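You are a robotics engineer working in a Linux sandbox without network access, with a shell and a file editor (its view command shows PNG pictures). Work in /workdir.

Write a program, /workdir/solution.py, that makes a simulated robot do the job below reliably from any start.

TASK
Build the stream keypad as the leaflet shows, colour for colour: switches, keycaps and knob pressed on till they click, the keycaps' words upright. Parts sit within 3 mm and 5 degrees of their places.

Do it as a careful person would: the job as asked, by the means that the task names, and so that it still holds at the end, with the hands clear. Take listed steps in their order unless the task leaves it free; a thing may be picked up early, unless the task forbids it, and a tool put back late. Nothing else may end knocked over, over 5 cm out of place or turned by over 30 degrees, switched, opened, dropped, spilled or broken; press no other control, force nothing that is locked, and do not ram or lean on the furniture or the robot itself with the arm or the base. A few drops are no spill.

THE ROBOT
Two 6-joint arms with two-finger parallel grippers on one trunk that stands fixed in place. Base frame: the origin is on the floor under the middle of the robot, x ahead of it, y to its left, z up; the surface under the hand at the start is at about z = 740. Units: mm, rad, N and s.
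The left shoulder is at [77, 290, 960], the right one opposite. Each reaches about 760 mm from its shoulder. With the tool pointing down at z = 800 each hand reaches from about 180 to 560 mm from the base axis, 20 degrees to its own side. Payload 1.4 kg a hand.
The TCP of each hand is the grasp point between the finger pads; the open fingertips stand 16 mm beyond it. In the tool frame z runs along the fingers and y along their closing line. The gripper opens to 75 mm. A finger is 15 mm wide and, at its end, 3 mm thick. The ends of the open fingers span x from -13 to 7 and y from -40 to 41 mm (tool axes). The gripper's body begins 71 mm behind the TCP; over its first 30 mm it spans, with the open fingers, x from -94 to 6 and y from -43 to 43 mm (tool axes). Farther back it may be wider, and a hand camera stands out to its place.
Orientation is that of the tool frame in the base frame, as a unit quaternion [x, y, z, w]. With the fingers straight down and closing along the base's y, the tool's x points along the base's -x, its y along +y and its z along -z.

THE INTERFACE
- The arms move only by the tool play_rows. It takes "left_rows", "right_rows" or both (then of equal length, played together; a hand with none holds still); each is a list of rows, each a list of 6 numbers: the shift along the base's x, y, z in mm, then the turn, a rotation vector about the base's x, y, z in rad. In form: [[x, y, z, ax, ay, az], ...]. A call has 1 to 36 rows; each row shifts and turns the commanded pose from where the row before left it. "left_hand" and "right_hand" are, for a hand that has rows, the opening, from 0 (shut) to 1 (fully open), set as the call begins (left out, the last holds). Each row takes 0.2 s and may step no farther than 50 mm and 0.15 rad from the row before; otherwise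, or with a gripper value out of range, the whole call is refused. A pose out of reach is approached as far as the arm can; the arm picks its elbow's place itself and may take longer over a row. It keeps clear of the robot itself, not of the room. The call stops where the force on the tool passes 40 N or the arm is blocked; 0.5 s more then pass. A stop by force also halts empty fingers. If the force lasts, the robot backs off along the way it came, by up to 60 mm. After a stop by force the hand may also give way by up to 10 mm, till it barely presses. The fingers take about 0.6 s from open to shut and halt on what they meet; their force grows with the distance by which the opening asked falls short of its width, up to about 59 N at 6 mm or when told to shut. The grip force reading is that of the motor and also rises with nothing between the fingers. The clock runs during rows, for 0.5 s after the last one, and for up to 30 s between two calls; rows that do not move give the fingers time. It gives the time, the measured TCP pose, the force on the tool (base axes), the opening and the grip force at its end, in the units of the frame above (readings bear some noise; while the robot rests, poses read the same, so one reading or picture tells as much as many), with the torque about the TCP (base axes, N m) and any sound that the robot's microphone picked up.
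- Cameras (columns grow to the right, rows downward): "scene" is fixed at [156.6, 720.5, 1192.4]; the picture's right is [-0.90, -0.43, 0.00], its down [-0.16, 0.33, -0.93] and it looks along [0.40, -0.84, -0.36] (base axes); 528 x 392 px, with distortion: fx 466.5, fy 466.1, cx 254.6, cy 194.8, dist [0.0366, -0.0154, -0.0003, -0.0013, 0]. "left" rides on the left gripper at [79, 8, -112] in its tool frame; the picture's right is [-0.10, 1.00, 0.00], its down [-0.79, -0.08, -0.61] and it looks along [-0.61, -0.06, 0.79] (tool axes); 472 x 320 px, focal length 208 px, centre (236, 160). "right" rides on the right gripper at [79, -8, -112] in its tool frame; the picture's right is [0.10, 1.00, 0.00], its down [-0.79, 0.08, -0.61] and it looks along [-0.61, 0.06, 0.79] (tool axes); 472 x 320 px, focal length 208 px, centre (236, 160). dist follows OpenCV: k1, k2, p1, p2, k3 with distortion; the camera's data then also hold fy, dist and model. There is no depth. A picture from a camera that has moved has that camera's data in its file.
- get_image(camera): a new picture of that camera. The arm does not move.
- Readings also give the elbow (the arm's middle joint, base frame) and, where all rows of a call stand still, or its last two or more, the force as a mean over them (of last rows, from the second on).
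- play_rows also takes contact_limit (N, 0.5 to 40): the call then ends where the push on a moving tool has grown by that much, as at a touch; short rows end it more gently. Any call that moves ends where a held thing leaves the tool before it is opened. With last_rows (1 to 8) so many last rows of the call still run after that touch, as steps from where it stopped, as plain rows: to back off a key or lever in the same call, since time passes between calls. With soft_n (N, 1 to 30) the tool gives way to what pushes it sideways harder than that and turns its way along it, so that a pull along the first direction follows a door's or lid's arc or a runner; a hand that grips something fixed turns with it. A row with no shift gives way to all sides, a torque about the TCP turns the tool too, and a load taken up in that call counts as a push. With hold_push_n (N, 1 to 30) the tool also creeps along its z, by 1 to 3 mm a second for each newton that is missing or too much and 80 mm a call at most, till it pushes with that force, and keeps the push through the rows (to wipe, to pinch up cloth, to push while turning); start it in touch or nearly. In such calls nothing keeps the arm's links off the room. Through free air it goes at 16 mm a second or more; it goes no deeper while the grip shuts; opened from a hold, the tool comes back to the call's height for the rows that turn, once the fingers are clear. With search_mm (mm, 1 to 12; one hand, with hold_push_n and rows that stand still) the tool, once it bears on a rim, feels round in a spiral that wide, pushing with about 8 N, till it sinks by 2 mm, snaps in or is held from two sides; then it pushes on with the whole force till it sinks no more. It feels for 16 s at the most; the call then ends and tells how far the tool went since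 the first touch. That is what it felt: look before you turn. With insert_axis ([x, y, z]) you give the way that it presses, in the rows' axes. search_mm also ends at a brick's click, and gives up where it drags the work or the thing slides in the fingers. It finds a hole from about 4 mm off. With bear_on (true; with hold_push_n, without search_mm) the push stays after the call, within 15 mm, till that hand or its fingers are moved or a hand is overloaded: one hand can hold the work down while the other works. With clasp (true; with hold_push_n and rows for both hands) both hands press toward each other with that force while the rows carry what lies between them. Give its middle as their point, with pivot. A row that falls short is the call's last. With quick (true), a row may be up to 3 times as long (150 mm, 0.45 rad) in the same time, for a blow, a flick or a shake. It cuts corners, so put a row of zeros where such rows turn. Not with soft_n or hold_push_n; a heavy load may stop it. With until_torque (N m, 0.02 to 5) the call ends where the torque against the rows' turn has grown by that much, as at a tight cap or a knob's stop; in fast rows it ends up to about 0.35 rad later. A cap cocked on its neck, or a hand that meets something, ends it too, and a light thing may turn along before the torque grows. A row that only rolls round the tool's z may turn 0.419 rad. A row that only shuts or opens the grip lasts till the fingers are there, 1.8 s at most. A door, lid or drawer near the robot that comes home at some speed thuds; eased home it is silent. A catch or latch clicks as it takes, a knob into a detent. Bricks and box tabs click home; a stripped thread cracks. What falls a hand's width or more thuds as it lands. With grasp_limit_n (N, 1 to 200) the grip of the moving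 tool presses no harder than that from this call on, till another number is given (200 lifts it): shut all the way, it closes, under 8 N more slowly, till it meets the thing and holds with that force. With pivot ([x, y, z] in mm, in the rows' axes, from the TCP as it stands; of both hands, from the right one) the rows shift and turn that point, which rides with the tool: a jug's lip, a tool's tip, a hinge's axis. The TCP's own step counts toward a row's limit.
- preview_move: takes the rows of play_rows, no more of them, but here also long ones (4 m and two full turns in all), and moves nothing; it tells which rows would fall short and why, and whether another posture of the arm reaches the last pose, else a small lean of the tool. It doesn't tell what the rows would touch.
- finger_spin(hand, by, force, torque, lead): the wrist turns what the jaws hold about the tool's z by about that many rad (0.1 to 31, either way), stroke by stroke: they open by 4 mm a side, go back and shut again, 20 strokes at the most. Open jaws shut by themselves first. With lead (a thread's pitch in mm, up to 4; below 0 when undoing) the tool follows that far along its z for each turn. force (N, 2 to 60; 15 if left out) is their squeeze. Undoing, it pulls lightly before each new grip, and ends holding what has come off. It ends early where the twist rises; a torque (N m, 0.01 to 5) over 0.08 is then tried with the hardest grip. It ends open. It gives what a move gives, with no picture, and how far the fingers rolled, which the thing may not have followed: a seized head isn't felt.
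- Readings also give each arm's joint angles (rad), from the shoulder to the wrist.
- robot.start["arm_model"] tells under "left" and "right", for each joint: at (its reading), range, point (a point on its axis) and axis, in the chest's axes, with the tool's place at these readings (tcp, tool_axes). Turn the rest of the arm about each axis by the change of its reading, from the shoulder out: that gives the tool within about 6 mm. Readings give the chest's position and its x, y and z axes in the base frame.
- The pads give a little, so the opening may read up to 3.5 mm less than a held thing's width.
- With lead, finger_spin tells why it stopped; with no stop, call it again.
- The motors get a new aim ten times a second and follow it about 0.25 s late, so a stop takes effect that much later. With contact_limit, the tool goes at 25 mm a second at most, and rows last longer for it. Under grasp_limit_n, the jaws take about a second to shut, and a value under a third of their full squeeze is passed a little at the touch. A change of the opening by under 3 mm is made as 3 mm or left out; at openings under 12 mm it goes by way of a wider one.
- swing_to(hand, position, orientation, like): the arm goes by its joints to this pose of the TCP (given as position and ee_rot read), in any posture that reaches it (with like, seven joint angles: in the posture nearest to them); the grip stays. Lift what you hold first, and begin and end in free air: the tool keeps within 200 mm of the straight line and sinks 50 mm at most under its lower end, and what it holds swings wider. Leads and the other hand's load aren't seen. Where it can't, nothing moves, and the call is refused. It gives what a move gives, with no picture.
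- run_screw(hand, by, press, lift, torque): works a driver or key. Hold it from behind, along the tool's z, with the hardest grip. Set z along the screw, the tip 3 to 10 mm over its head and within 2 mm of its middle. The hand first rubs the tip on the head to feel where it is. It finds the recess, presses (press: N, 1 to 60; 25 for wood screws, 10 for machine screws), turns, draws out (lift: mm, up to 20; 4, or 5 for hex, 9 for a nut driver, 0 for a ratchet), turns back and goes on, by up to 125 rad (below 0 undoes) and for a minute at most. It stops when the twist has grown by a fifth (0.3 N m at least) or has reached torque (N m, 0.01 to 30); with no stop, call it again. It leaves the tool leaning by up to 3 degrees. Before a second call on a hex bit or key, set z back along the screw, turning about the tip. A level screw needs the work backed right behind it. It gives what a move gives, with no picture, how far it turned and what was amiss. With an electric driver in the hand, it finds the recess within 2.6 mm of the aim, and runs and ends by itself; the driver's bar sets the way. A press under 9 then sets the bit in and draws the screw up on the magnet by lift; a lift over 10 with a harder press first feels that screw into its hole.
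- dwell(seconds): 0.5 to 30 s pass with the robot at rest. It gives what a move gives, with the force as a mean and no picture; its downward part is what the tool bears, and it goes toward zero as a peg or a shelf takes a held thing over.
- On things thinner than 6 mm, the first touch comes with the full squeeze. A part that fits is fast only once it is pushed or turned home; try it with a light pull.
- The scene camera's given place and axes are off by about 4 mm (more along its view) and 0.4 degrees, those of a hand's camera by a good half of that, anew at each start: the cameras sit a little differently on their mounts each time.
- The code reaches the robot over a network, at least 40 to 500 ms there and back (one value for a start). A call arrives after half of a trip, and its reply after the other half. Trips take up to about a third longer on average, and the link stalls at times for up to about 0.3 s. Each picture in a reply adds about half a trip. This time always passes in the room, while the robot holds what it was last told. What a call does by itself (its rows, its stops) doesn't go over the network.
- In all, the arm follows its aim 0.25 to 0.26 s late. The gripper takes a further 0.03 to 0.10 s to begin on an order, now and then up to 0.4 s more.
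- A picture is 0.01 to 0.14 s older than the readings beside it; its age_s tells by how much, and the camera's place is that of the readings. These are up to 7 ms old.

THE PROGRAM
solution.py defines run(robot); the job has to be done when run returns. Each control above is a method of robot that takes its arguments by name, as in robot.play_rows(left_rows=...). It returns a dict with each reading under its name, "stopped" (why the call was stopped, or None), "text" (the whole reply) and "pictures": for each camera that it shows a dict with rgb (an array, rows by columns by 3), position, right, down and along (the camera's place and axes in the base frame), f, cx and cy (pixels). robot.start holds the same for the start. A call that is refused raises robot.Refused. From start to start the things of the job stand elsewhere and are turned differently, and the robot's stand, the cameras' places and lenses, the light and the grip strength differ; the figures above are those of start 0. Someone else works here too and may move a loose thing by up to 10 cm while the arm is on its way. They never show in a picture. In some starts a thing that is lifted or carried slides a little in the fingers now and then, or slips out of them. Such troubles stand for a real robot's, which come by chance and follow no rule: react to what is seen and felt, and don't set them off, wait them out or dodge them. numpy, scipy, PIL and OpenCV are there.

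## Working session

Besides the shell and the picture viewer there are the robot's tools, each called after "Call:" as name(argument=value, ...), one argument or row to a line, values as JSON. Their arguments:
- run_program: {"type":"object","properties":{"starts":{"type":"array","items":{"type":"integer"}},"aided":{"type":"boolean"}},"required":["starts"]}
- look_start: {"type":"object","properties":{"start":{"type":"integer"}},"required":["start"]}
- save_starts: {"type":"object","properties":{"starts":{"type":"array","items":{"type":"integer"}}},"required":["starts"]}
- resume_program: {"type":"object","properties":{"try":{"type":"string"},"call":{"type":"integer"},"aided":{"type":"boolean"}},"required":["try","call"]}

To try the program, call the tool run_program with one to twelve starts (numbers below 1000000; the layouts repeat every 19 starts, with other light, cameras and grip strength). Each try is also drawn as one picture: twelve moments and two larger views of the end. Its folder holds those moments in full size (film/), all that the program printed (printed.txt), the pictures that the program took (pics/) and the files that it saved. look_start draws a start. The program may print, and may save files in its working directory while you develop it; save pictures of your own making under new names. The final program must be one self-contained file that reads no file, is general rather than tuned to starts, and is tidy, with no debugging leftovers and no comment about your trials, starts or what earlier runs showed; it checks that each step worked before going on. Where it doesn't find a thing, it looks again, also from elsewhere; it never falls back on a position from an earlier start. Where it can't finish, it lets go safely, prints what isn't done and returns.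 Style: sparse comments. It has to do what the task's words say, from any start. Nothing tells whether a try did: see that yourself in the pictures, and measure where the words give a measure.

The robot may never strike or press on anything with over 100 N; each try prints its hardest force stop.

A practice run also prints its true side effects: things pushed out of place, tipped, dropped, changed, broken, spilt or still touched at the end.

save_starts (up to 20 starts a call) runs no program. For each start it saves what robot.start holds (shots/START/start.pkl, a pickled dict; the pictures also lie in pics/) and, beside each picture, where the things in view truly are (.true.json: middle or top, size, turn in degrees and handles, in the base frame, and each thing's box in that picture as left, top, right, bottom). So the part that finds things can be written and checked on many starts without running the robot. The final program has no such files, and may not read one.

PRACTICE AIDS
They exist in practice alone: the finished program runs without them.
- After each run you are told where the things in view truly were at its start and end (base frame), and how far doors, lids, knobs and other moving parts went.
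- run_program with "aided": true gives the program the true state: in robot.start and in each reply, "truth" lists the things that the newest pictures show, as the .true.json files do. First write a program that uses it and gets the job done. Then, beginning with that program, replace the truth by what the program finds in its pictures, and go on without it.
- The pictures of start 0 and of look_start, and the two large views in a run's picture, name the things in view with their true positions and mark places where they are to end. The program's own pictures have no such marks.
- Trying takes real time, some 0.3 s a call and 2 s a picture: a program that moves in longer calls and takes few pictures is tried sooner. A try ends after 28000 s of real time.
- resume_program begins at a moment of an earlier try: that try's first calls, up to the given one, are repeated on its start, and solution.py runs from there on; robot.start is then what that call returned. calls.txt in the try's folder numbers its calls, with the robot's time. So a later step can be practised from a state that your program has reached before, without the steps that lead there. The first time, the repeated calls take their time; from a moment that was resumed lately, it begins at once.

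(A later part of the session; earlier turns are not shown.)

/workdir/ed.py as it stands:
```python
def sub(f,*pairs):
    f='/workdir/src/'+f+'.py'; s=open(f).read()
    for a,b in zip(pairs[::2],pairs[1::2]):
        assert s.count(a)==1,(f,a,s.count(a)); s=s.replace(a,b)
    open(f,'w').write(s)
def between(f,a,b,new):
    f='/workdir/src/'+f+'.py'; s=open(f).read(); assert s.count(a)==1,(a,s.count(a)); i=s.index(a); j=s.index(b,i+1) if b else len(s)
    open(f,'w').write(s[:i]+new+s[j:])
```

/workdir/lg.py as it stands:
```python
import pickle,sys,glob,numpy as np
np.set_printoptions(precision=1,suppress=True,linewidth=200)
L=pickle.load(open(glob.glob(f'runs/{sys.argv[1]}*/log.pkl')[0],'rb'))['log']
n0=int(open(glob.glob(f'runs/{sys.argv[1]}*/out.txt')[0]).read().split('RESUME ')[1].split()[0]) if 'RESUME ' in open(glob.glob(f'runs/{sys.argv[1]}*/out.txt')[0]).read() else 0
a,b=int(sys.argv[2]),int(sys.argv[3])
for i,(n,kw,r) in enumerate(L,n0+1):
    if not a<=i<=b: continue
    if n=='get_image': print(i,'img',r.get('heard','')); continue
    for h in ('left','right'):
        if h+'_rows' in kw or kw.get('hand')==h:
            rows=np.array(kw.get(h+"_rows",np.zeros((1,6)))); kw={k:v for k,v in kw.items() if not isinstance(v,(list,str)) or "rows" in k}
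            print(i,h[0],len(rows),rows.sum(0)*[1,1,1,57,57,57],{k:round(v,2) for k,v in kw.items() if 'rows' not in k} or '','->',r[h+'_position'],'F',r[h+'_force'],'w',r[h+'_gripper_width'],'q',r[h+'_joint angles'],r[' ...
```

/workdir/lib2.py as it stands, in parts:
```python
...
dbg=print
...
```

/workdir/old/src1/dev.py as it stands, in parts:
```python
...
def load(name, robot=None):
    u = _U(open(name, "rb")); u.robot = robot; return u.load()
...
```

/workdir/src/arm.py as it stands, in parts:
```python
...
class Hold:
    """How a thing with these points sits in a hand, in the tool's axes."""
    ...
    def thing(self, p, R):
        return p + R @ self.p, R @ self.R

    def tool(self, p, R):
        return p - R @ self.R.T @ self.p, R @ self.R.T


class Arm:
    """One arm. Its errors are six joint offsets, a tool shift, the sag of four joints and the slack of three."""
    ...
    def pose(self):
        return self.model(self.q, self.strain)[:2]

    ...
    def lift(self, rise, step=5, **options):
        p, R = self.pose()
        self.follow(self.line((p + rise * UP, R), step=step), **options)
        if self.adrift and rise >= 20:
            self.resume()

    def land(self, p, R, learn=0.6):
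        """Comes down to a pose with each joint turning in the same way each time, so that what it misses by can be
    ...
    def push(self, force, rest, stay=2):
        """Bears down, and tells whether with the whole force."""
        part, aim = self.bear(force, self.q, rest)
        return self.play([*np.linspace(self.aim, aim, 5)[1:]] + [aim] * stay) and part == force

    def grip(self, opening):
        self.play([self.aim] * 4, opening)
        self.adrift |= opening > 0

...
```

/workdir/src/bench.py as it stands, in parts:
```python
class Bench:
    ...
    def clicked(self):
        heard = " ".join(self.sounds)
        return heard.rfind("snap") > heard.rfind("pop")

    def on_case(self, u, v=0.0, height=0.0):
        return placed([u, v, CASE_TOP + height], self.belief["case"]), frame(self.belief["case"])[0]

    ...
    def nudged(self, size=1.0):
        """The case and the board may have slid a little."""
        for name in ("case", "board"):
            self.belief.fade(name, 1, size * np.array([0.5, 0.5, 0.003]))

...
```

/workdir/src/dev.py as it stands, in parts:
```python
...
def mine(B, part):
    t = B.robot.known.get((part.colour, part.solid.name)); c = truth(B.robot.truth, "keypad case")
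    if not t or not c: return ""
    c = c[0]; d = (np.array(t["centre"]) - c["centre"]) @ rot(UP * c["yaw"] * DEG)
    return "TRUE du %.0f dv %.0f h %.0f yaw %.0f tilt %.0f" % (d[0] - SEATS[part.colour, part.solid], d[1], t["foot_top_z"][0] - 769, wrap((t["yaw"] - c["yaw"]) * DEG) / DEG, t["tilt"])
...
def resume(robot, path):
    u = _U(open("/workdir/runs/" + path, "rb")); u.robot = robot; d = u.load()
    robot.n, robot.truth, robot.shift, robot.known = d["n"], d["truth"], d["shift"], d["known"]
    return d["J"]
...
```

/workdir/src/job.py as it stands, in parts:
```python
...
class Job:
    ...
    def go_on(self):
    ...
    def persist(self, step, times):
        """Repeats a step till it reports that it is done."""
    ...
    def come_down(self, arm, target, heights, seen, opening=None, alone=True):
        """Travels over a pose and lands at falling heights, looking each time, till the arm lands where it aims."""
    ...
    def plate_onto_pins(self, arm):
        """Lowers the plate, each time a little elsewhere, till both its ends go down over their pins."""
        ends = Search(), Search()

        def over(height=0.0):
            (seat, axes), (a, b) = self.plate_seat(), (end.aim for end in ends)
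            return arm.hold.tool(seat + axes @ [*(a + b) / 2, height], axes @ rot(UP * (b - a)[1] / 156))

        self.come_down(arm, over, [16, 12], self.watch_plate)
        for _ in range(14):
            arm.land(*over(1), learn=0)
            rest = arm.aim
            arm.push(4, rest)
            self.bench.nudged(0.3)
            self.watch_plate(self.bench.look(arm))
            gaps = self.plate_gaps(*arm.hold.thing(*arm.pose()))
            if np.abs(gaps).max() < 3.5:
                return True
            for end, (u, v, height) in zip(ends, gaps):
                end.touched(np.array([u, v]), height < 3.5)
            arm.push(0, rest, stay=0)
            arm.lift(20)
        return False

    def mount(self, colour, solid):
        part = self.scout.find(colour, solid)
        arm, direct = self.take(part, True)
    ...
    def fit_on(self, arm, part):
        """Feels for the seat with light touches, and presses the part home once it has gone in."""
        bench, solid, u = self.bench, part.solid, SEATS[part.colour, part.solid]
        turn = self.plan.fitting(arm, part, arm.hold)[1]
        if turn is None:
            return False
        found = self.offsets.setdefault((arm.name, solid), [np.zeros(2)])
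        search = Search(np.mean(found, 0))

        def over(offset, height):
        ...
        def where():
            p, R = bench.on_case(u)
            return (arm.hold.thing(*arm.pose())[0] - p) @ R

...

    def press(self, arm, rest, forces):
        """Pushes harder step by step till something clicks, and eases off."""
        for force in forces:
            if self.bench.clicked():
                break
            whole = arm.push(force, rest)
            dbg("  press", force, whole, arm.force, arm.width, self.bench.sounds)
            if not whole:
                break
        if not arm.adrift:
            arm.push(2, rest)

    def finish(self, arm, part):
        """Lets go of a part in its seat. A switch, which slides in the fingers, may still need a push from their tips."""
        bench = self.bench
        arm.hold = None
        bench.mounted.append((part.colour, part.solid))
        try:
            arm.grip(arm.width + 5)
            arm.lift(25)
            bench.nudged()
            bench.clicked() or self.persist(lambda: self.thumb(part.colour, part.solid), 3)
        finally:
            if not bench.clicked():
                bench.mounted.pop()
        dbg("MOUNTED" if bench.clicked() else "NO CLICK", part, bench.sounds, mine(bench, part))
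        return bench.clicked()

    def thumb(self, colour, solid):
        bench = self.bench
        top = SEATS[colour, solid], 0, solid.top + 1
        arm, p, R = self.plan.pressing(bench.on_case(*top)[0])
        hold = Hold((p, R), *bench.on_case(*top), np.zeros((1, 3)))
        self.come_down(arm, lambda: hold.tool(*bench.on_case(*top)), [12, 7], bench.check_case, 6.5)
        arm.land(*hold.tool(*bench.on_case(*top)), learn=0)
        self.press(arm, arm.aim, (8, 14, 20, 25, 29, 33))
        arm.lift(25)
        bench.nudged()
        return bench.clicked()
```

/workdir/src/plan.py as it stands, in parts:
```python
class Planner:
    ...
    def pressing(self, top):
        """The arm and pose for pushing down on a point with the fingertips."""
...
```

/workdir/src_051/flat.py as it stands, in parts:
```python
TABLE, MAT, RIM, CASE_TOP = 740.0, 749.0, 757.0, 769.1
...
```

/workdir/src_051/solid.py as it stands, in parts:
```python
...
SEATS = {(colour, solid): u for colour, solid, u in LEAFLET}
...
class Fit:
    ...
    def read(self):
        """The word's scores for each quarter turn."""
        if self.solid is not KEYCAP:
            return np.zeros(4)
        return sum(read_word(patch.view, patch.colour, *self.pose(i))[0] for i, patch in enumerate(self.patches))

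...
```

```bash
cd /workdir && cat src/dev.py; cat build.sh; cat rep.py; cat t30.py
```

```text
import pickle, time, builtins, copy, traceback
np.set_printoptions(precision=1, suppress=True, linewidth=200)
_out = open("out.txt", "w")
SPY = None
def dbg(*a):
    builtins.print(SPY.n if SPY else "", *a, file=_out, flush=True)
NAMES = {"keypad switch": SWITCH, "stream keycap": KEYCAP, "volume knob": KNOB}
ORDER = [(k[0], k[1].name) for i in range(6) for k in (LEAFLET[i], LEAFLET[6 + i])] + [("teal", "knob")]
def dbg_short(reply):
    for l in reply["text"].split("\n"):
        if "out of reach" in l and "short by 0.0 mm" not in l: dbg("SHORT", l)
def things_of(tr):
    return (tr["things"] if isinstance(tr, dict) else tr) or []
class Spy:
    def __init__(s, robot):
        s.r, s.start, s.Refused, s.log, s.truth, s.n, s.known, s.metas, s.shift = robot, robot.start, robot.Refused, [], [], 0, {}, [], None
        s.see(robot.start.get("truth"))
    def see(s, truth):
        if not truth: return
        s.truth = things_of(truth); small = [t for t in s.truth if t["name"] in NAMES]
        if len(small) == 13: s.known.update(zip(ORDER, small)); return
        if not s.known or not small: return
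        # ordered matching by kind and distance
        n, m = len(small), 13; C = np.full((n + 1, m + 1), 1e9); C[0] = 0
        d = lambda i, j: 1e6 if NAMES[small[i]["name"]].name != ORDER[j][1] else np.sqrt(np.linalg.norm(np.subtract(small[i]["centre"], s.known[ORDER[j]]["centre"])))
        for i in range(n):
            for j in range(m): C[i + 1, j + 1] = min(C[i + 1, j], C[i, j] + d(i, j))
        j = m
        for i in range(n, 0, -1):
            while C[i, j] == C[i, j - 1]: j -= 1
            s.known[ORDER[j - 1]] = small[i - 1]; j -= 1
    def __getattr__(s, name):
        if name.startswith("__"): raise AttributeError(name)
        def call(**kw):
            res = getattr(s.r, name)(**kw); s.n += 1
            s.see(res.get("truth"))
            s.log.append((name, kw, {k: v for k, v in res.items() if k not in ("truth", "pictures")}))
            return res
        return call
def truth(tr, name):
    return [x for x in things_of(tr) if x["name"] == name]
def tr(B, name):
    return [(t["centre"], t["yaw"], t["tilt"]) for t in truth(B.robot.truth, name)]
def mine(B, part):
    t = B.robot.known.get((part.colour, part.solid.name)); c = truth(B.robot.truth, "keypad case")
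    if not t or not c: return ""
    c = c[0]; d = (np.array(t["centre"]) - c["centre"]) @ rot(UP * c["yaw"] * DEG)
    return "TRUE du %.0f dv %.0f h %.0f yaw %.0f tilt %.0f" % (d[0] - SEATS[part.colour, part.solid], d[1], t["foot_top_z"][0] - 769, wrap((t["yaw"] - c["yaw"]) * DEG) / DEG, t["tilt"])
def dbg_note(B, view):
    if not hasattr(view, "meta"):
        view.meta = dict(n=view.n); B.robot.metas.append(view.meta)
    view.meta.update(arm=view.arm.name, at=view.at, axes=view.axes, f=view.f, c=view.c, p=view.p, R=view.R, width=view.width, tally=view.tally, truth=view.truth, known=view.known,
                     hold=view.arm.hold and (view.arm.hold.p, view.arm.hold.R, view.arm.hold.points), plate=(B.plate, B.seated), mounted=[(c, s.name) for c, s in B.mounted],
                     places={k: B.belief[k].copy() for k in ("board", "case") if k in B.belief.slot}, loose=[(p.colour, p.solid.name, p.p, p.R, p.known) for p in B.loose])
def dbg_true(B, colour, solid, p, R):
    t = B.robot.known.get((colour, solid.name))
    if not t: return ""
    if B.robot.shift is None: anchor(B)
    c, yaw = to_mine(B, t); e = p + R @ solid.middle - c; dy = (heading(R[:, 0]) - yaw) / DEG; dy = (dy + 180) % 360 - 180 if solid is KEYCAP else (dy + 45) % 90 - 45
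    return "| ERR %s dyaw %.0f tilt %.0f/%.0f" % (e, dy, np.arccos(np.clip(R[2, 2], -1, 1)) / DEG, t["tilt"])
def dbg_fit(B, part, views, best, rivals):
    views[-1].meta["inspect"] = (part.colour, best.solid.name); views[-1].meta["fit"] = (part.colour, best.solid.name, *best.poses[-1])
    dbg("  seen", part.colour, best.solid.name, views[-1].arm.name, best.poses[-1][0], "areas", np.round(best.areas), "gains", np.round(best.gain), "margin %.0f" % (best.merit - max(rivals, default=0)), best.word if best.solid is KEYCAP else "", dbg_true(B, part.colour, best.solid, *best.poses[-1]))
def dbg_track(B, part, view, fit, hold):
    view.meta["fit"] = (part.colour, part.solid.name, fit.p, fit.R); view.meta["held"] = hold is not None
    dbg("  track", fit.p - part.p, "%.1f" % (rotvec(fit.R @ part.R.T)[2] / DEG), "area %.0f gain %.0f" % (fit.area, fit.gain[0]), fit.word if part.solid is KEYCAP else "", list(view.tally.values()), dbg_true(B, part.colour, part.solid, fit.p, fit.R))
_look = Arm.look
def look2(self):
    v = _look(self); v.n, v.truth, v.known = SPY.n, SPY.truth, dict(SPY.known); return v
Arm.look = look2
class _P(pickle.Pickler):
    def persistent_id(s, o):
        if isinstance(o, Spy): return ("robot",)
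        if isinstance(o, Solid): return ("cls", o.name.upper())
        if isinstance(o, type) and globals().get(o.__name__) is o and o.__module__ == Spy.__module__: return ("cls", o.__name__)
class _U(pickle.Unpickler):
    def persistent_load(s, k): return s.robot if k[0] == "robot" else globals()[k[1]]
def dbg_ckpt(J, tag):
    r = J.bench.robot
    for a in J.bench.arms: a.reply = {k: v for k, v in a.reply.items() if k not in ("pictures", "truth")}
    _P(open("ck_%s.pkl" % tag, "wb")).dump(dict(J=J, n=r.n, truth=r.truth, shift=r.shift, known=r.known)); dbg("CKPT", tag, r.n, "cpu %.0f" % time.process_time())
def resume(robot, path):
    u = _U(open("/workdir/runs/" + path, "rb")); u.robot = robot; d = u.load()
    robot.n, robot.truth, robot.shift, robot.known = d["n"], d["truth"], d["shift"], d["known"]
    return d["J"]
def to_mine(B, t):
    c, yaw = B.robot.shift; p = B.belief["board"]; d = p[2] - yaw
    return rot([0, 0, d]) @ (np.array(t["centre"]) - [c[0], c[1], 0]) + [p[0], p[1], 0], np.radians(t["yaw"]) + d
def anchor(B):
    t = (truth(B.robot.start["truth"], "keypad work board") or truth(B.robot.truth, "keypad work board"))[0]; B.robot.shift = (t["centre"], np.radians(t["yaw"]))
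def run(robot):
    global SPY
    SPY = Spy(robot)
    try:
        main(SPY)
    except BaseException:
        dbg(traceback.format_exc())
    finally:
        pickle.dump(dict(log=SPY.log, metas=SPY.metas), open("log.pkl", "wb"))
#!/bin/bash
cd /workdir; cat $(for f in $(cat order.txt); do echo src/$f.py; done) $1 > solution.py; python3 -m py_compile solution.py
# replay of a recorded run: Replay(run, tag) gives a Job at that checkpoint whose robot repeats the recorded replies
from lib2 import *
import lib2
class End(BaseException): pass
class Raw:
    class Refused(Exception): pass
    def __init__(s,run):
        s.d=glob.glob(f'/workdir/runs/{run}')[0]; s.L=pickle.load(open(s.d+'/log.pkl','rb'))['log']; s.M=metas(run); s.n=0; s.stop=1e9
        s.start=pickle.load(open('/workdir/shots/%d/start.pkl'%(int(run.split('start')[1])%19),'rb'))
    def __getattr__(s,name):
        if name.startswith('__'): raise AttributeError(name)
        def call(**kw):
            if s.n>=min(len(s.L),s.stop) or s.L[s.n][0]!=name: raise End(s.n+1,name)
            r=dict(s.L[s.n][2]); s.n+=1
            if name=='get_image':
                m=s.M[s.n]; pic=json.load(open(m['file'][:-4]+'.json')); pic['rgb']=cv2.imread(m['file'])[:,:,::-1].copy()
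                r['pictures']={kw['camera']:pic}; r['truth']=m['truth']
            return r
        return call
def replay(run,tag):
    raw=Raw(run); spy=lib2.SPY=Spy(raw); J=resume(spy,f'{run}/ck_{tag}.pkl'); raw.n=spy.n
    lib2.dbg=lambda *a: print(spy.n,*a)
    B=J.bench
    if 'plate' in B.__dict__: B.plate=B.__dict__.pop('plate')
    if 'part' not in J.bench.belief.slot: J.bench.belief.reset('part',0,[20,20])
    return J,raw
if __name__=='__main__':
    J,raw=replay(sys.argv[1],sys.argv[2]); raw.stop=int(sys.argv[3]) if sys.argv[3:] else 1e9
    try: J.go_on()
    except End as e: print('end',e)
# plan checks on checkpoints
from rep import *
import lib2
np.set_printoptions(precision=2,suppress=True,linewidth=200)
def fixup(J):
    for a in J.bench.arms:
        st=pickle.load(open('/workdir/shots/0/start.pkl','rb'))
        k=a.kin; upper, fore = np.cross(np.diff(k.point[1:4], axis=0), k.axis[2])
        k.lo[2] = k.at[2] - np.arctan2(np.cross(upper, fore) @ k.axis[2], upper @ fore) + 0.21
        a.failed=[]
    return J
if __name__=='__main__':
  for s in (38,40,44,46,47,52,55):
    J,raw=replay('051_start%d'%s,'start'); fixup(J); B=J.bench
    print(s,B.arms[0].kin.lo[2],B.plate[0],B.belief['case'])
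    class Stop(Exception): pass
    def stop(goal): B.belief.reset('case',goal,[1,1,.01]); raise Stop
    J.drag_case=stop; J.in_the_way0=J.in_the_way
    def overview(*a): raise Stop
    board, case = B.belief["board"].copy(), B.belief["case"].copy()
    turn = board[2] + np.pi * round((case[2] - board[2]) / np.pi)
    goals = [np.r_[placed([u, -106, 0], board)[:2], turn] for u in range(-140, 141, 20)]
    goal = min(goals, key=lambda goal: len(J.in_the_way(goal)) + abs(placed([ROW, 0, 0], goal)[1]) / 50 + abs(goal[1] - case[1]) / 150 + 2.5 * J.screens_plate(goal))
    print('  goal',goal,len(J.in_the_way(goal)))
    for a in B.arms:
        try: J.plan.post_grip(a,goal)
        except Trouble as e: print(e)
    B.belief.reset('case',goal,[1,1,.01]); t=time.time()
    try:
        arm,hold,o,m=J.plan.plate_grip(B.plate[0],facing(B.plate[1])); p,R=hold.tool(B.plate[0],facing(B.plate[1])); print('  q',arm.joints(p,R,arm.seed(p)),time.time()-t)
    except Trouble as e: print(e)
```

```bash
cd /workdir && python lg.py 054_start55 554 562 | cut -c1-260; echo; python lg.py 054_start72 280 314 | grep -B4 -A2 "pop" | cut -c1-260; echo;  python lg.py 051_start42 262 292 | grep -B4 -A2 "pop" | cut -c1-260; python - <<'E'
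import pickle,glob,collections
C=collections.Counter()
for f in sorted(glob.glob('/workdir/runs/0[45]*/log.pkl')):
    L=pickle.load(open(f,'rb'))['log']
    for i,(n,kw,r) in enumerate(L,1):
        h=r.get('heard')
        if h:
            C[h]+=1
            if 'pop' in h: print(f.split('/')[3],i,h,[k for k in kw])
print(C)
E
```

```text
554 img 
555 r 6 [-8.4  1.6 -5.6 -0.7  0.3 -0.7]  -> [469.2, -49.1, 791.3] F [0.0, -0.6, 12.3] w 14.3 q [0.606, 0.698, 0.0, 1.716, 0.22, 1.85, 0.461]  
556 r 6 [-24.5 -14.2 -21.1  -2.8   5.4   0.3]  -> [467.7, -49.9, 788.9] F [-1.7, -1.4, 16.6] w 14.3 q [0.607, 0.698, 0.0, 1.726, 0.211, 1.855, 0.464]  snap
557 r 6 [43.8 25.4 41.   5.2 -9.8 -0.5]  -> [469.9, -48.8, 792.5] F [-2.2, -1.3, 7.4] w 14.3 q [0.609, 0.693, 0.0, 1.724, 0.208, 1.862, 0.464]  pop
558 r 4 [0. 0. 0. 0. 0. 0.] {'right_hand': 0.26} -> [470.0, -49.3, 792.1] F [-1.3, -1.1, 5.7] w 19.0 q [0.609, 0.693, 0.0, 1.724, 0.208, 1.862, 0.466]  
559 r 8 [17.8  5.1 61.9  2.4 -4.  -0.9]  -> [469.5, -53.5, 816.2] F [-0.7, -0.3, -2.8] w 19.4 q [0.602, 0.642, 0.0, 1.696, 0.298, 1.864, 0.466]  
560 r 1 [0. 0. 0. 0. 0. 0.]  -> [469.0, -53.0, 815.6] F [-0.4, 0.3, -0.5] w 19.4 q [0.604, 0.644, 0.0, 1.698, 0.297, 1.864, 0.466]  
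561 r 12 [ 3.6 -0.4 10.  -0.6 29.4  0.2] {'right_hand': 0.09} -> [473.7, -52.4, 833.7] F [-6.2, -3.9, -0.5] w 6.5 q [0.508, 1.059, 0.0, 0.801, 1.201, 1.592, 0.442]  
562 img 

305 img 
306 l 6 [-4.5 -4.6  2.1  0.7  0.5  0.8]  -> [462.9, 25.3, 803.8] F [-0.7, 1.0, 6.8] w 14.3 q [0.661, 0.651, 0.0, 1.778, 0.12, 1.883, 0.506]  
307 l 6 [-25.5  16.9 -23.7   3.6   5.8  -0.4]  -> [460.4, 25.1, 800.8] F [-1.1, 0.8, 11.8] w 14.3 q [0.663, 0.66, 0.0, 1.77, 0.14, 1.88, 0.515]  
308 l 6 [-24.9  16.6 -19.5   3.2   5.5  -0.2]  -> [459.7, 24.1, 798.0] F [0.1, 0.1, 17.5] w 14.3 q [0.663, 0.67, 0.0, 1.758, 0.152, 1.874, 0.518]  snap
309 l 6 [ 70.9 -47.   65.8  -9.9 -16.2   1. ]  -> [464.4, 25.4, 805.2] F [-0.7, 1.4, 4.3] w 14.3 q [0.661, 0.658, 0.0, 1.756, 0.148, 1.894, 0.513]  pop
310 l 4 [0. 0. 0. 0. 0. 0.] {'left_hand': 0.26} -> [464.3, 25.7, 805.3] F [0.8, -0.4, 3.3] w 19.4 q [0.661, 0.658, 0.0, 1.754, 0.152, 1.894, 0.513]  snap
311 l 8 [15.1 -4.1 54.1 -2.2 -2.9  0.3]  -> [464.0, 31.1, 828.1] F [0.1, -0.1, -3.1] w 19.2 q [0.654, 0.609, 0.0, 1.728, 0.241, 1.895, 0.51]  

276 l 6 [-5.3 -6.   0.2  0.3  0.3 -1. ]  -> [425.0, 28.2, 789.5] F [-4.1, 2.8, 8.3] w 14.7 q [0.63, 0.822, 0.0, 1.422, 0.7, 1.7, 0.623]  
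277 l 6 [-12.    9.4 -16.8   2.1   2.6  -0.1]  -> [424.8, 28.6, 788.5] F [-2.6, 2.7, 14.1] w 14.7 q [0.632, 0.827, 0.0, 1.417, 0.705, 1.702, 0.621]  
278 l 6 [-12.1   9.3 -15.9   1.9   2.5   0.1]  -> [424.5, 29.2, 787.6] F [-2.3, 1.9, 19.8] w 14.4 q [0.632, 0.831, 0.0, 1.414, 0.707, 1.705, 0.621]  snap
279 l 6 [ 33.9 -26.4  47.5  -5.8  -7.3   0. ]  -> [425.4, 27.9, 789.8] F [-1.5, 2.9, 3.8] w 14.4 q [0.632, 0.827, 0.0, 1.412, 0.707, 1.702, 0.623]  
280 l 4 [0. 0. 0. 0. 0. 0.] {'left_hand': 0.26} -> [425.6, 27.4, 790.2] F [0.7, 1.7, 4.2] w 19.5 q [0.632, 0.827, 0.0, 1.408, 0.709, 1.7, 0.623]  pop
281 l 8 [15.6 -2.4 54.9 -1.9 -3.5  1.1]  -> [426.9, 30.2, 814.4] F [-0.7, 0.4, -2.4] w 19.5 q [0.625, 0.791, 0.0, 1.374, 0.787, 1.7, 0.623]  
282 l 1 [0. 0. 0. 0. 0. 0.]  -> [426.4, 30.1, 813.9] F [-0.1, 0.5, 0.2] w 19.5 q [0.627, 0.791, 0.0, 1.374, 0.787, 1.7, 0.621]  
051_start42 280 pop ['left_rows', 'left_hand']
054_start55 557 pop ['right_rows']
054_start72 309 pop ['left_rows']
Counter({'snap': 334, 'pop': 3, 'thud': 1})
```

```bash
cd /workdir && python - <<'E'
import pickle,glob,collections
L=pickle.load(open('runs/054_start55/log.pkl','rb'))['log']
for i in (172,199,201):
    print(i,L[i-1][2]['text'][-900:]); print(L[i-1][2].keys())
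n=0
for f in sorted(glob.glob('/workdir/runs/05*/log.pkl')):
    for i,(nm,kw,r) in enumerate(pickle.load(open(f,'rb'))['log'],1):
        if ('snap' in r['text'])!=('snap' in (r.get('heard') or '')): print(f,i,nm,r['text'][-200:])
E
ls runs/054_start55; grep -i -n "blue\|switch" runs/054_start55/*.txt | grep -v out.txt | head -20 | cut -c1-250
```

```text
172 time: 461.5
left_position: [466.8, 24.7, 787.4]
left_ee_rot: [0.015, 0.993, 0.007, 0.119]
left_force: [-3.1, 2.4, 21.7]
left_mean force: [-2.84, 2.08, 21.54]
left_ft_torque: [-0.08, -0.13, -0.04]
left_gripper_width: 13.3
left_gripper_force: 55.0
left_joint angles: [0.597, 0.986, 0.0, 1.124, 0.838, 1.712, 0.55]
left_elbow: [259.1, 165.1, 1106.0]
right_position: [265.8, -377.1, 942.5]
right_ee_rot: [-0.023, 1.0, 0.006, 0.013]
right_force: [1.0, -1.1, 1.2]
right_mean force: [1.09, -0.36, 0.05]
right_ft_torque: [0.03, 0.0, 0.0]
right_gripper_width: 60.2
right_gripper_force: 0.1
right_joint angles: [-0.304, -0.051, 0.0, 2.021, 1.15, 1.552, -0.349]
right_elbow: [65.9, -302.0, 1223.9]
left joints allow a turn about the tool's z of: [2.618, -1.396]
chest position: [-0.3, 0.0, 960.1]
chest axes: [[1.0, 0.0, 0.0004], [0.0, 1.0, 0.0], [-0.0004, 0.0, 1.0]]
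heard: snap
dict_keys(['stopped', 'text', 'time', 'left_position', 'left_ee_rot', 'left_force', 'left_mean force', 'left_ft_torque', 'left_gripper_width', 'left_gripper_force', 'left_joint angles', 'left_elbow', 'right_position', 'right_ee_rot', 'right_force', 'right_mean force', 'right_ft_torque', 'right_gripper_width', 'right_gripper_force', 'right_joint angles', 'right_elbow', "left joints allow a turn about the tool's z of", 'chest position', 'chest axes', 'heard'])
199 time: 534.4
left_position: [249.0, 377.9, 940.0]
left_ee_rot: [0.014, 0.999, -0.025, -0.015]
left_force: [0.0, 1.9, 0.3]
left_mean force: [0.8, 0.25, -0.11]
left_ft_torque: [0.03, -0.01, 0.05]
left_gripper_width: 18.4
left_gripper_force: 0.1
left_joint angles: [-0.342, -0.045, 0.0, 2.035, 1.197, 1.534, -0.372]
left_elbow: [68.1, 302.9, 1224.1]
right_position: [468.5, -4.0, 796.9]
right_ee_rot: [-0.032, 0.989, 0.013, 0.144]
right_force: [1.6, 1.5, 4.4]
right_mean force: [0.3, 0.99, 10.91]
right_ft_torque: [-0.02, -0.03, -0.04]
right_gripper_width: 13.3
right_gripper_force: 55.2
right_joint angles: [0.628, 0.967, 0.0, 1.124, 0.794, 1.709, 0.543]
right_elbow: [252.0, -161.2, 1110.1]
right joints allow a turn about the tool's z of: [1.396, -2.618]
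chest position: [-0.1, 0.0, 960.1]
chest axes: [[1.0, 0.0, 0.0001], [0.0, 1.0, 0.0], [-0.0001, 0.0, 1.0]]
dict_keys(['stopped', 'text', 'time', 'left_position', 'left_ee_rot', 'left_force', 'left_mean force', 'left_ft_torque', 'left_gripper_width', 'left_gripper_force', 'left_joint angles', 'left_elbow', 'right_position', 'right_ee_rot', 'right_force', 'right_mean force', 'right_ft_torque', 'right_gripper_width', 'right_gripper_force', 'right_joint angles', 'right_elbow', "right joints allow a turn about the tool's z of", 'chest position', 'chest axes'])
201 time: 537.3
left_position: [249.0, 377.9, 940.0]
left_ee_rot: [0.014, 0.999, -0.025, -0.015]
left_force: [0.9, 0.9, -0.5]
left_mean force: [0.85, -0.09, 0.19]
left_ft_torque: [0.01, 0.02, 0.05]
left_gripper_width: 18.4
left_gripper_force: 0.1
left_joint angles: [-0.342, -0.045, 0.0, 2.037, 1.197, 1.534, -0.372]
left_elbow: [68.1, 302.9, 1224.1]
right_position: [468.2, -1.0, 794.1]
right_ee_rot: [-0.032, 0.988, 0.016, 0.149]
right_force: [5.7, 3.1, 3.9]
right_mean force: [4.75, 2.67, 4.11]
right_ft_torque: [0.0, 0.06, 0.03]
right_gripper_width: 13.3
right_gripper_force: 55.4
right_joint angles: [0.634, 0.963, 0.0, 1.141, 0.77, 1.714, 0.552]
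right_elbow: [250.9, -159.9, 1111.0]
right joints allow a turn about the tool's z of: [1.396, -2.618]
chest position: [0.0, 0.0, 960.1]
chest axes: [[1.0, 0.0, 0.0001], [0.0, 1.0, 0.0], [-0.0001, 0.0, 1.0]]
dict_keys(['stopped', 'text', 'time', 'left_position', 'left_ee_rot', 'left_force', 'left_mean force', 'left_ft_torque', 'left_gripper_width', 'left_gripper_force', 'left_joint angles', 'left_elbow', 'right_position', 'right_ee_rot', 'right_force', 'right_mean force', 'right_ft_torque', 'right_gripper_width', 'right_gripper_force', 'right_joint angles', 'right_elbow', "right joints allow a turn about the tool's z of", 'chest position', 'chest axes'])
calls.txt
ck_bluekeycap.pkl
ck_blueswitch.pkl
ck_greenkeycap.pkl
ck_greenswitch.pkl
ck_near.pkl
ck_orangeswitch.pkl
ck_plate.pkl
ck_purpleswitch.pkl
ck_redkeycap.pkl
ck_redswitch.pkl
ck_start.pkl
ck_tealknob.pkl
ck_whitekeycap.pkl
ck_yellowkeycap.pkl
ck_yellowswitch.pkl
film
film.png
log.pkl
out.txt
pics
printed.txt
solution.py
runs/054_start55/printed.txt:1:Trying again: the fingers missed the blue switch
runs/054_start55/printed.txt:2:Trying again: the fingers missed the blue switch
runs/054_start55/printed.txt:3:Trying again: the fingers missed the blue switch
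runs/054_start55/printed.txt:4:Trying again: the fingers missed the blue switch
runs/054_start55/printed.txt:5:Trying again: the fingers missed the blue switch
runs/054_start55/printed.txt:6:Trying again: the fingers missed the blue switch
runs/054_start55/printed.txt:7:Trying again: the fingers missed the blue switch
runs/054_start55/printed.txt:8:Trying again: the fingers missed the blue switch
runs/054_start55/printed.txt:9:Trying again: the fingers missed the blue switch
runs/054_start55/printed.txt:10:Trying again: the fingers missed the blue switch
runs/054_start55/printed.txt:11:Trying again: the fingers missed the blue switch
runs/054_start55/printed.txt:12:Trying again: the fingers missed the blue switch
runs/054_start55/printed.txt:13:Trying again: the fingers missed the blue switch
```

```bash
cd /workdir && cp -r src src_054 && python - <<'E'
from ed import *
sub('job','''            arm.lift(20)
            if presses == 3:
''','''            arm.lift(20)
            if where()[2] < solid.entry - 1:
                return True
            if presses == 3:
''')
sub('job','''"""Feels for the seat with light touches, and presses the part home once it has gone in."""''','''"""Feels for the seat with light touches, and presses the part once it has gone in. Tells whether it stays there."""''')
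between('job','    def press(self, arm, rest, forces):','\0' , '') if False else None
s=open('src/job.py').read()
i=s.index('    def press(self, arm, rest, forces):')
s=s[:i]+'''    def press(self, arm, rest, forces):
        """Pushes harder step by step till something clicks, and eases off. Gives the force that it got to."""
        for force in forces:
            if self.bench.clicked() or not arm.push(force, rest):
                break
            dbg("  press", force, arm.force, arm.width, self.bench.sounds)
        force = arm.force[2]
        if not arm.adrift:
            arm.push(2, rest)
        return force

    def finish(self, arm, part):
        """Lets go of a part in its seat. A switch, which slides in the fingers, may still need a push from their tips."""
        bench, home = self.bench, False
        arm.hold, part.borne = None, 0
        bench.mounted.append((part.colour, part.solid))
        try:
            arm.grip(arm.width + 5)
            arm.lift(25)
            bench.nudged()
            home = bench.clicked() or self.persist(lambda: self.thumb(part), 4)
        finally:
            home = home or bench.clicked()
            if not home:
                bench.mounted.pop()
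        dbg("MOUNTED" if home else "NO CLICK", part, bench.sounds, mine(bench, part))
        return home

    def thumb(self, part):
        """Pushes on a part's top. A click can go unheard: what twice bears the hardest push at full depth is home too."""
        bench = self.bench
        top = SEATS[part.colour, part.solid], 0, part.solid.top + 1
        arm, p, R = self.plan.pressing(bench.on_case(*top)[0])
        hold = Hold((p, R), *bench.on_case(*top), np.zeros((1, 3)))
        self.come_down(arm, lambda: hold.tool(*bench.on_case(*top)), [12, 7], bench.check_case, 6.5)
        arm.land(*hold.tool(*bench.on_case(*top)), learn=0)
        force = self.press(arm, arm.aim, (8, 14, 20, 25, 29, 33))
        height = hold.thing(*arm.pose())[0][2] - CASE_TOP - part.solid.top
        dbg("  thumbed %.1f %.1f" % (force, height), arm.adrift)
        part.borne += force > 24 and abs(height) < 3
        arm.lift(25)
        bench.nudged()
        return bench.clicked() or part.borne == 2
'''
open('src/job.py','w').write(s)
E
cat lib2.py | head -20; python rep.py 054_start55 yellowswitch 252 2>&1 | grep -v "track\|sighted\|hover" | tail -30
```

```text
import os; os.environ["OMP_NUM_THREADS"]=os.environ["OPENBLAS_NUM_THREADS"]="1"
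import pickle,sys,glob,json,os,io,time
_cwd=os.getcwd(); os.chdir('/tmp')
for f in open('/workdir/order.txt').read().split(): exec(compile(open(f'/workdir/src/{f}.py').read(),f'/workdir/src/{f}.py','exec'))
os.chdir(_cwd)
from mont import mont
dbg=print
def revive(v):
    v.image=v.rgb.astype(np.float32); return v
def close(run):
    d=load(glob.glob(f'/workdir/runs/{run}/close.pkl')[0])
    for v in d['views']+[o[3] for o in d['out']]: revive(v)
    return d
def crop(v,p,r=30,gamma=0.75):
    c=np.round(v.pixel(p)).astype(int).clip(0,[471,319]); im=cv2.copyMakeBorder(v.rgb[:,:,::-1],r,r,r,r,0)[c[1]:c[1]+2*r,c[0]:c[0]+2*r]
    return np.clip((im/255.)**gamma*275,0,255).astype(np.uint8)
def show(P,s=5):
    im=P.image
    a=cv2.resize(np.clip((im[:,:,::-1]/255)**.75*275,0,255).astype(np.uint8),None,fx=s,fy=s,interpolation=cv2.INTER_CUBIC)
    px=((P.view.pixel(P.solid.points@P.R.T+P.p)-P.low+.5)*s-.5)
176 CKPT plate 176 cpu 1
179   seen blue switch right [330.5 -69.5 740. ] areas [227.] gains [855.] margin 72  | ERR [0.6 0.2 0.4] dyaw -0 tilt 0/0
181   seen blue switch right [330.9 -69.7 740. ] areas [226. 234.] gains [843. 855.] margin 71  | ERR [ 1.2 -0.   0.4] dyaw -1 tilt 0/0
181 plan blue switch cost 0.4 right direct opening 25.3 hold [ 3.9  0.  22.3] tool z [ 0.1  0.3 -1. ] yaw 61
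188   at part [0.5 1.5 0.8] [0.6 0.3 1.4]
189   gripped 13.3 [-0.4  0.6  3.9]
190   hold [ 5.1 -0.1 22.6] planned [ 3.9  0.  22.3] turn [ 0.1  0.2 -0.3] {'board': (25, 24), 'case': (86, 84)}
190   lost blue [331.1 -69.3 740. ]
198   landed [ 1.  -1.7  4.5] [-0.3  0.5  5. ]
200   touch [-0.2 -0.3] [-0.1 -1.   0.3] [ 0.3  1.  10.9] 13.3 {'board': (230, 181), 'case': (169, 159)} TRUE du 0 dv 0 h 0 yaw -180 tilt 0 []
201   press 7 [4.8 2.7 4.1] 13.3 []
202   press 13 [2.7 1.  7.8] 13.3 []
203   press 19 [ 1.1  0.4 12.9] 13.3 []
204   pressed [-1.8  0.2 -0.7] TRUE du 0 dv 0 h 0 yaw -180 tilt 0
217   press 8 [-0.4  0.4 11. ] 6.5 []
218   press 14 [ 2.2  1.9 17.9] 6.5 []
219   press 20 [-0.8  0.  22.1] 6.5 []
220   press 25 [-1.7 -0.6 26.5] 6.5 []
221 STOP right stopped in row 6 (right hand): the arm was blocked (hand on something outside); the commanded pose is now the measured one [ 0.2  0.9 29.3]
221   thumbed 29.3 0.1 True
231   press 8 [-2.  -0.8  9.2] 6.5 []
232   press 14 [ 1.3  1.3 17.2] 6.5 []
233   press 20 [-1.6 -0.6 22. ] 6.5 []
234   press 25 [-0.2  0.2 26.4] 6.5 []
235 STOP right stopped in row 6 (right hand): the arm was blocked (hand on something outside); the commanded pose is now the measured one [-1.6 -0.2 29.5]
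235   thumbed 29.5 -0.4 True
237 MOUNTED blue switch [] TRUE du 0 dv 0 h 0 yaw -180 tilt 0
237 CKPT blueswitch 237 cpu 6
end (239, 'play_rows')
```

```bash
cd /workdir && grep CKPT runs/054_start58/out.txt | head -20; cat > m3.py <<'E'
def main(robot):
    J = resume(robot, "054_start58/ck_bluekeycap.pkl")
    dbg("RESUME", robot.n)
    def listen(self, reply):
        if reply.get("heard"):
            dbg("heard", reply["heard"])
            if "pop" in reply["heard"]: self.sounds.append(reply["heard"])
    Arm.listen = listen
    J.go_on()
E
./build.sh m3.py
```

```text
22 CKPT start 22 cpu 14
83 CKPT near 83 cpu 23
137 CKPT plate 137 cpu 30
194 CKPT redswitch 194 cpu 36
232 CKPT yellowswitch 232 cpu 42
271 CKPT blueswitch 271 cpu 52
349 CKPT greenswitch 349 cpu 73
384 CKPT purpleswitch 384 cpu 76
415 CKPT orangeswitch 415 cpu 85
476 CKPT whitekeycap 476 cpu 99
513 CKPT greenkeycap 513 cpu 104
546 CKPT orangekeycap 546 cpu 108
610 CKPT redkeycap 610 cpu 124
671 CKPT bluekeycap 671 cpu 140
733 CKPT yellowkeycap 733 cpu 150
774 CKPT tealknob 774 cpu 158
```

Call:
resume_program(
  try="054_start58",
  call=671,
  aided=true,
)

```text
start 58: the program ran to its end; ended at 1809 s after 184 calls; force stops 0; side effects: none; picture: runs/055_start58/film.png
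truly, at the start (base frame, mm): keypad case middle [627.0, 130.0, 766.0], turned -90.0 degrees; switch plate middle [717.0, 130.0, 759.0], turned -90.0 degrees; keypad switch middle [407.0, -125.0, 748.0], turned 157.0 degrees; stream keycap middle [448.0, 156.0, 745.0], turned 67.0 degrees; keypad switch middle [511.0, 223.0, 757.0], turned 87.0 degrees; stream keycap middle [490.0, -68.0, 754.0], turned 164.0 degrees; keypad switch middle [317.0, 199.0, 748.0], turned -114.0 degrees; stream keycap middle [394.0, 115.0, 745.0], turned -150.0 degrees; keypad switch middle [453.0, -101.0, 748.0], turned -5.0 degrees; stream keycap middle [648.0, -102.0, 754.0], turned 26.0 degrees; keypad switch middle [376.0, 246.0, 748.0], turned -74.0 degrees; stream keycap middle [452.0, 328.0, 745.0], turned 86.0 degrees; keypad switch middle [488.0, 328.0, 757.0], turned -126.0 degrees; stream keycap middle [426.0, 279.0, 745.0], turned 97.0 degrees; volume knob middle [396.0, 29.0, 748.0], turned -132.0 degrees; keypad work board middle [622.0, 130.0, 748.0], turned -90.0 degrees
truly, at the end (base frame, mm): keypad case middle [522.0, 43.0, 766.0], turned -93.0 degrees; switch plate middle [522.0, 60.0, 771.0], turned -93.0 degrees; keypad switch middle [526.0, 120.0, 777.0], turned 176.0 degrees; stream keycap middle [526.0, 120.0, 787.0], turned -92.0 degrees; stream keycap middle [525.0, 96.0, 787.0], turned -93.0 degrees; stream keycap middle [523.0, 72.0, 787.0], turned -95.0 degrees; stream keycap middle [522.0, 48.0, 787.0], turned -93.0 degrees; stream keycap middle [520.0, 24.0, 787.0], turned -92.0 degrees; keypad switch middle [519.0, 0.0, 777.0], turned -94.0 degrees; stream keycap middle [519.0, 0.0, 787.0], turned -93.0 degrees; volume knob middle [516.0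, -45.0, 780.0], turned -146.0 degrees
Trying again: the case is no longer where it was
```

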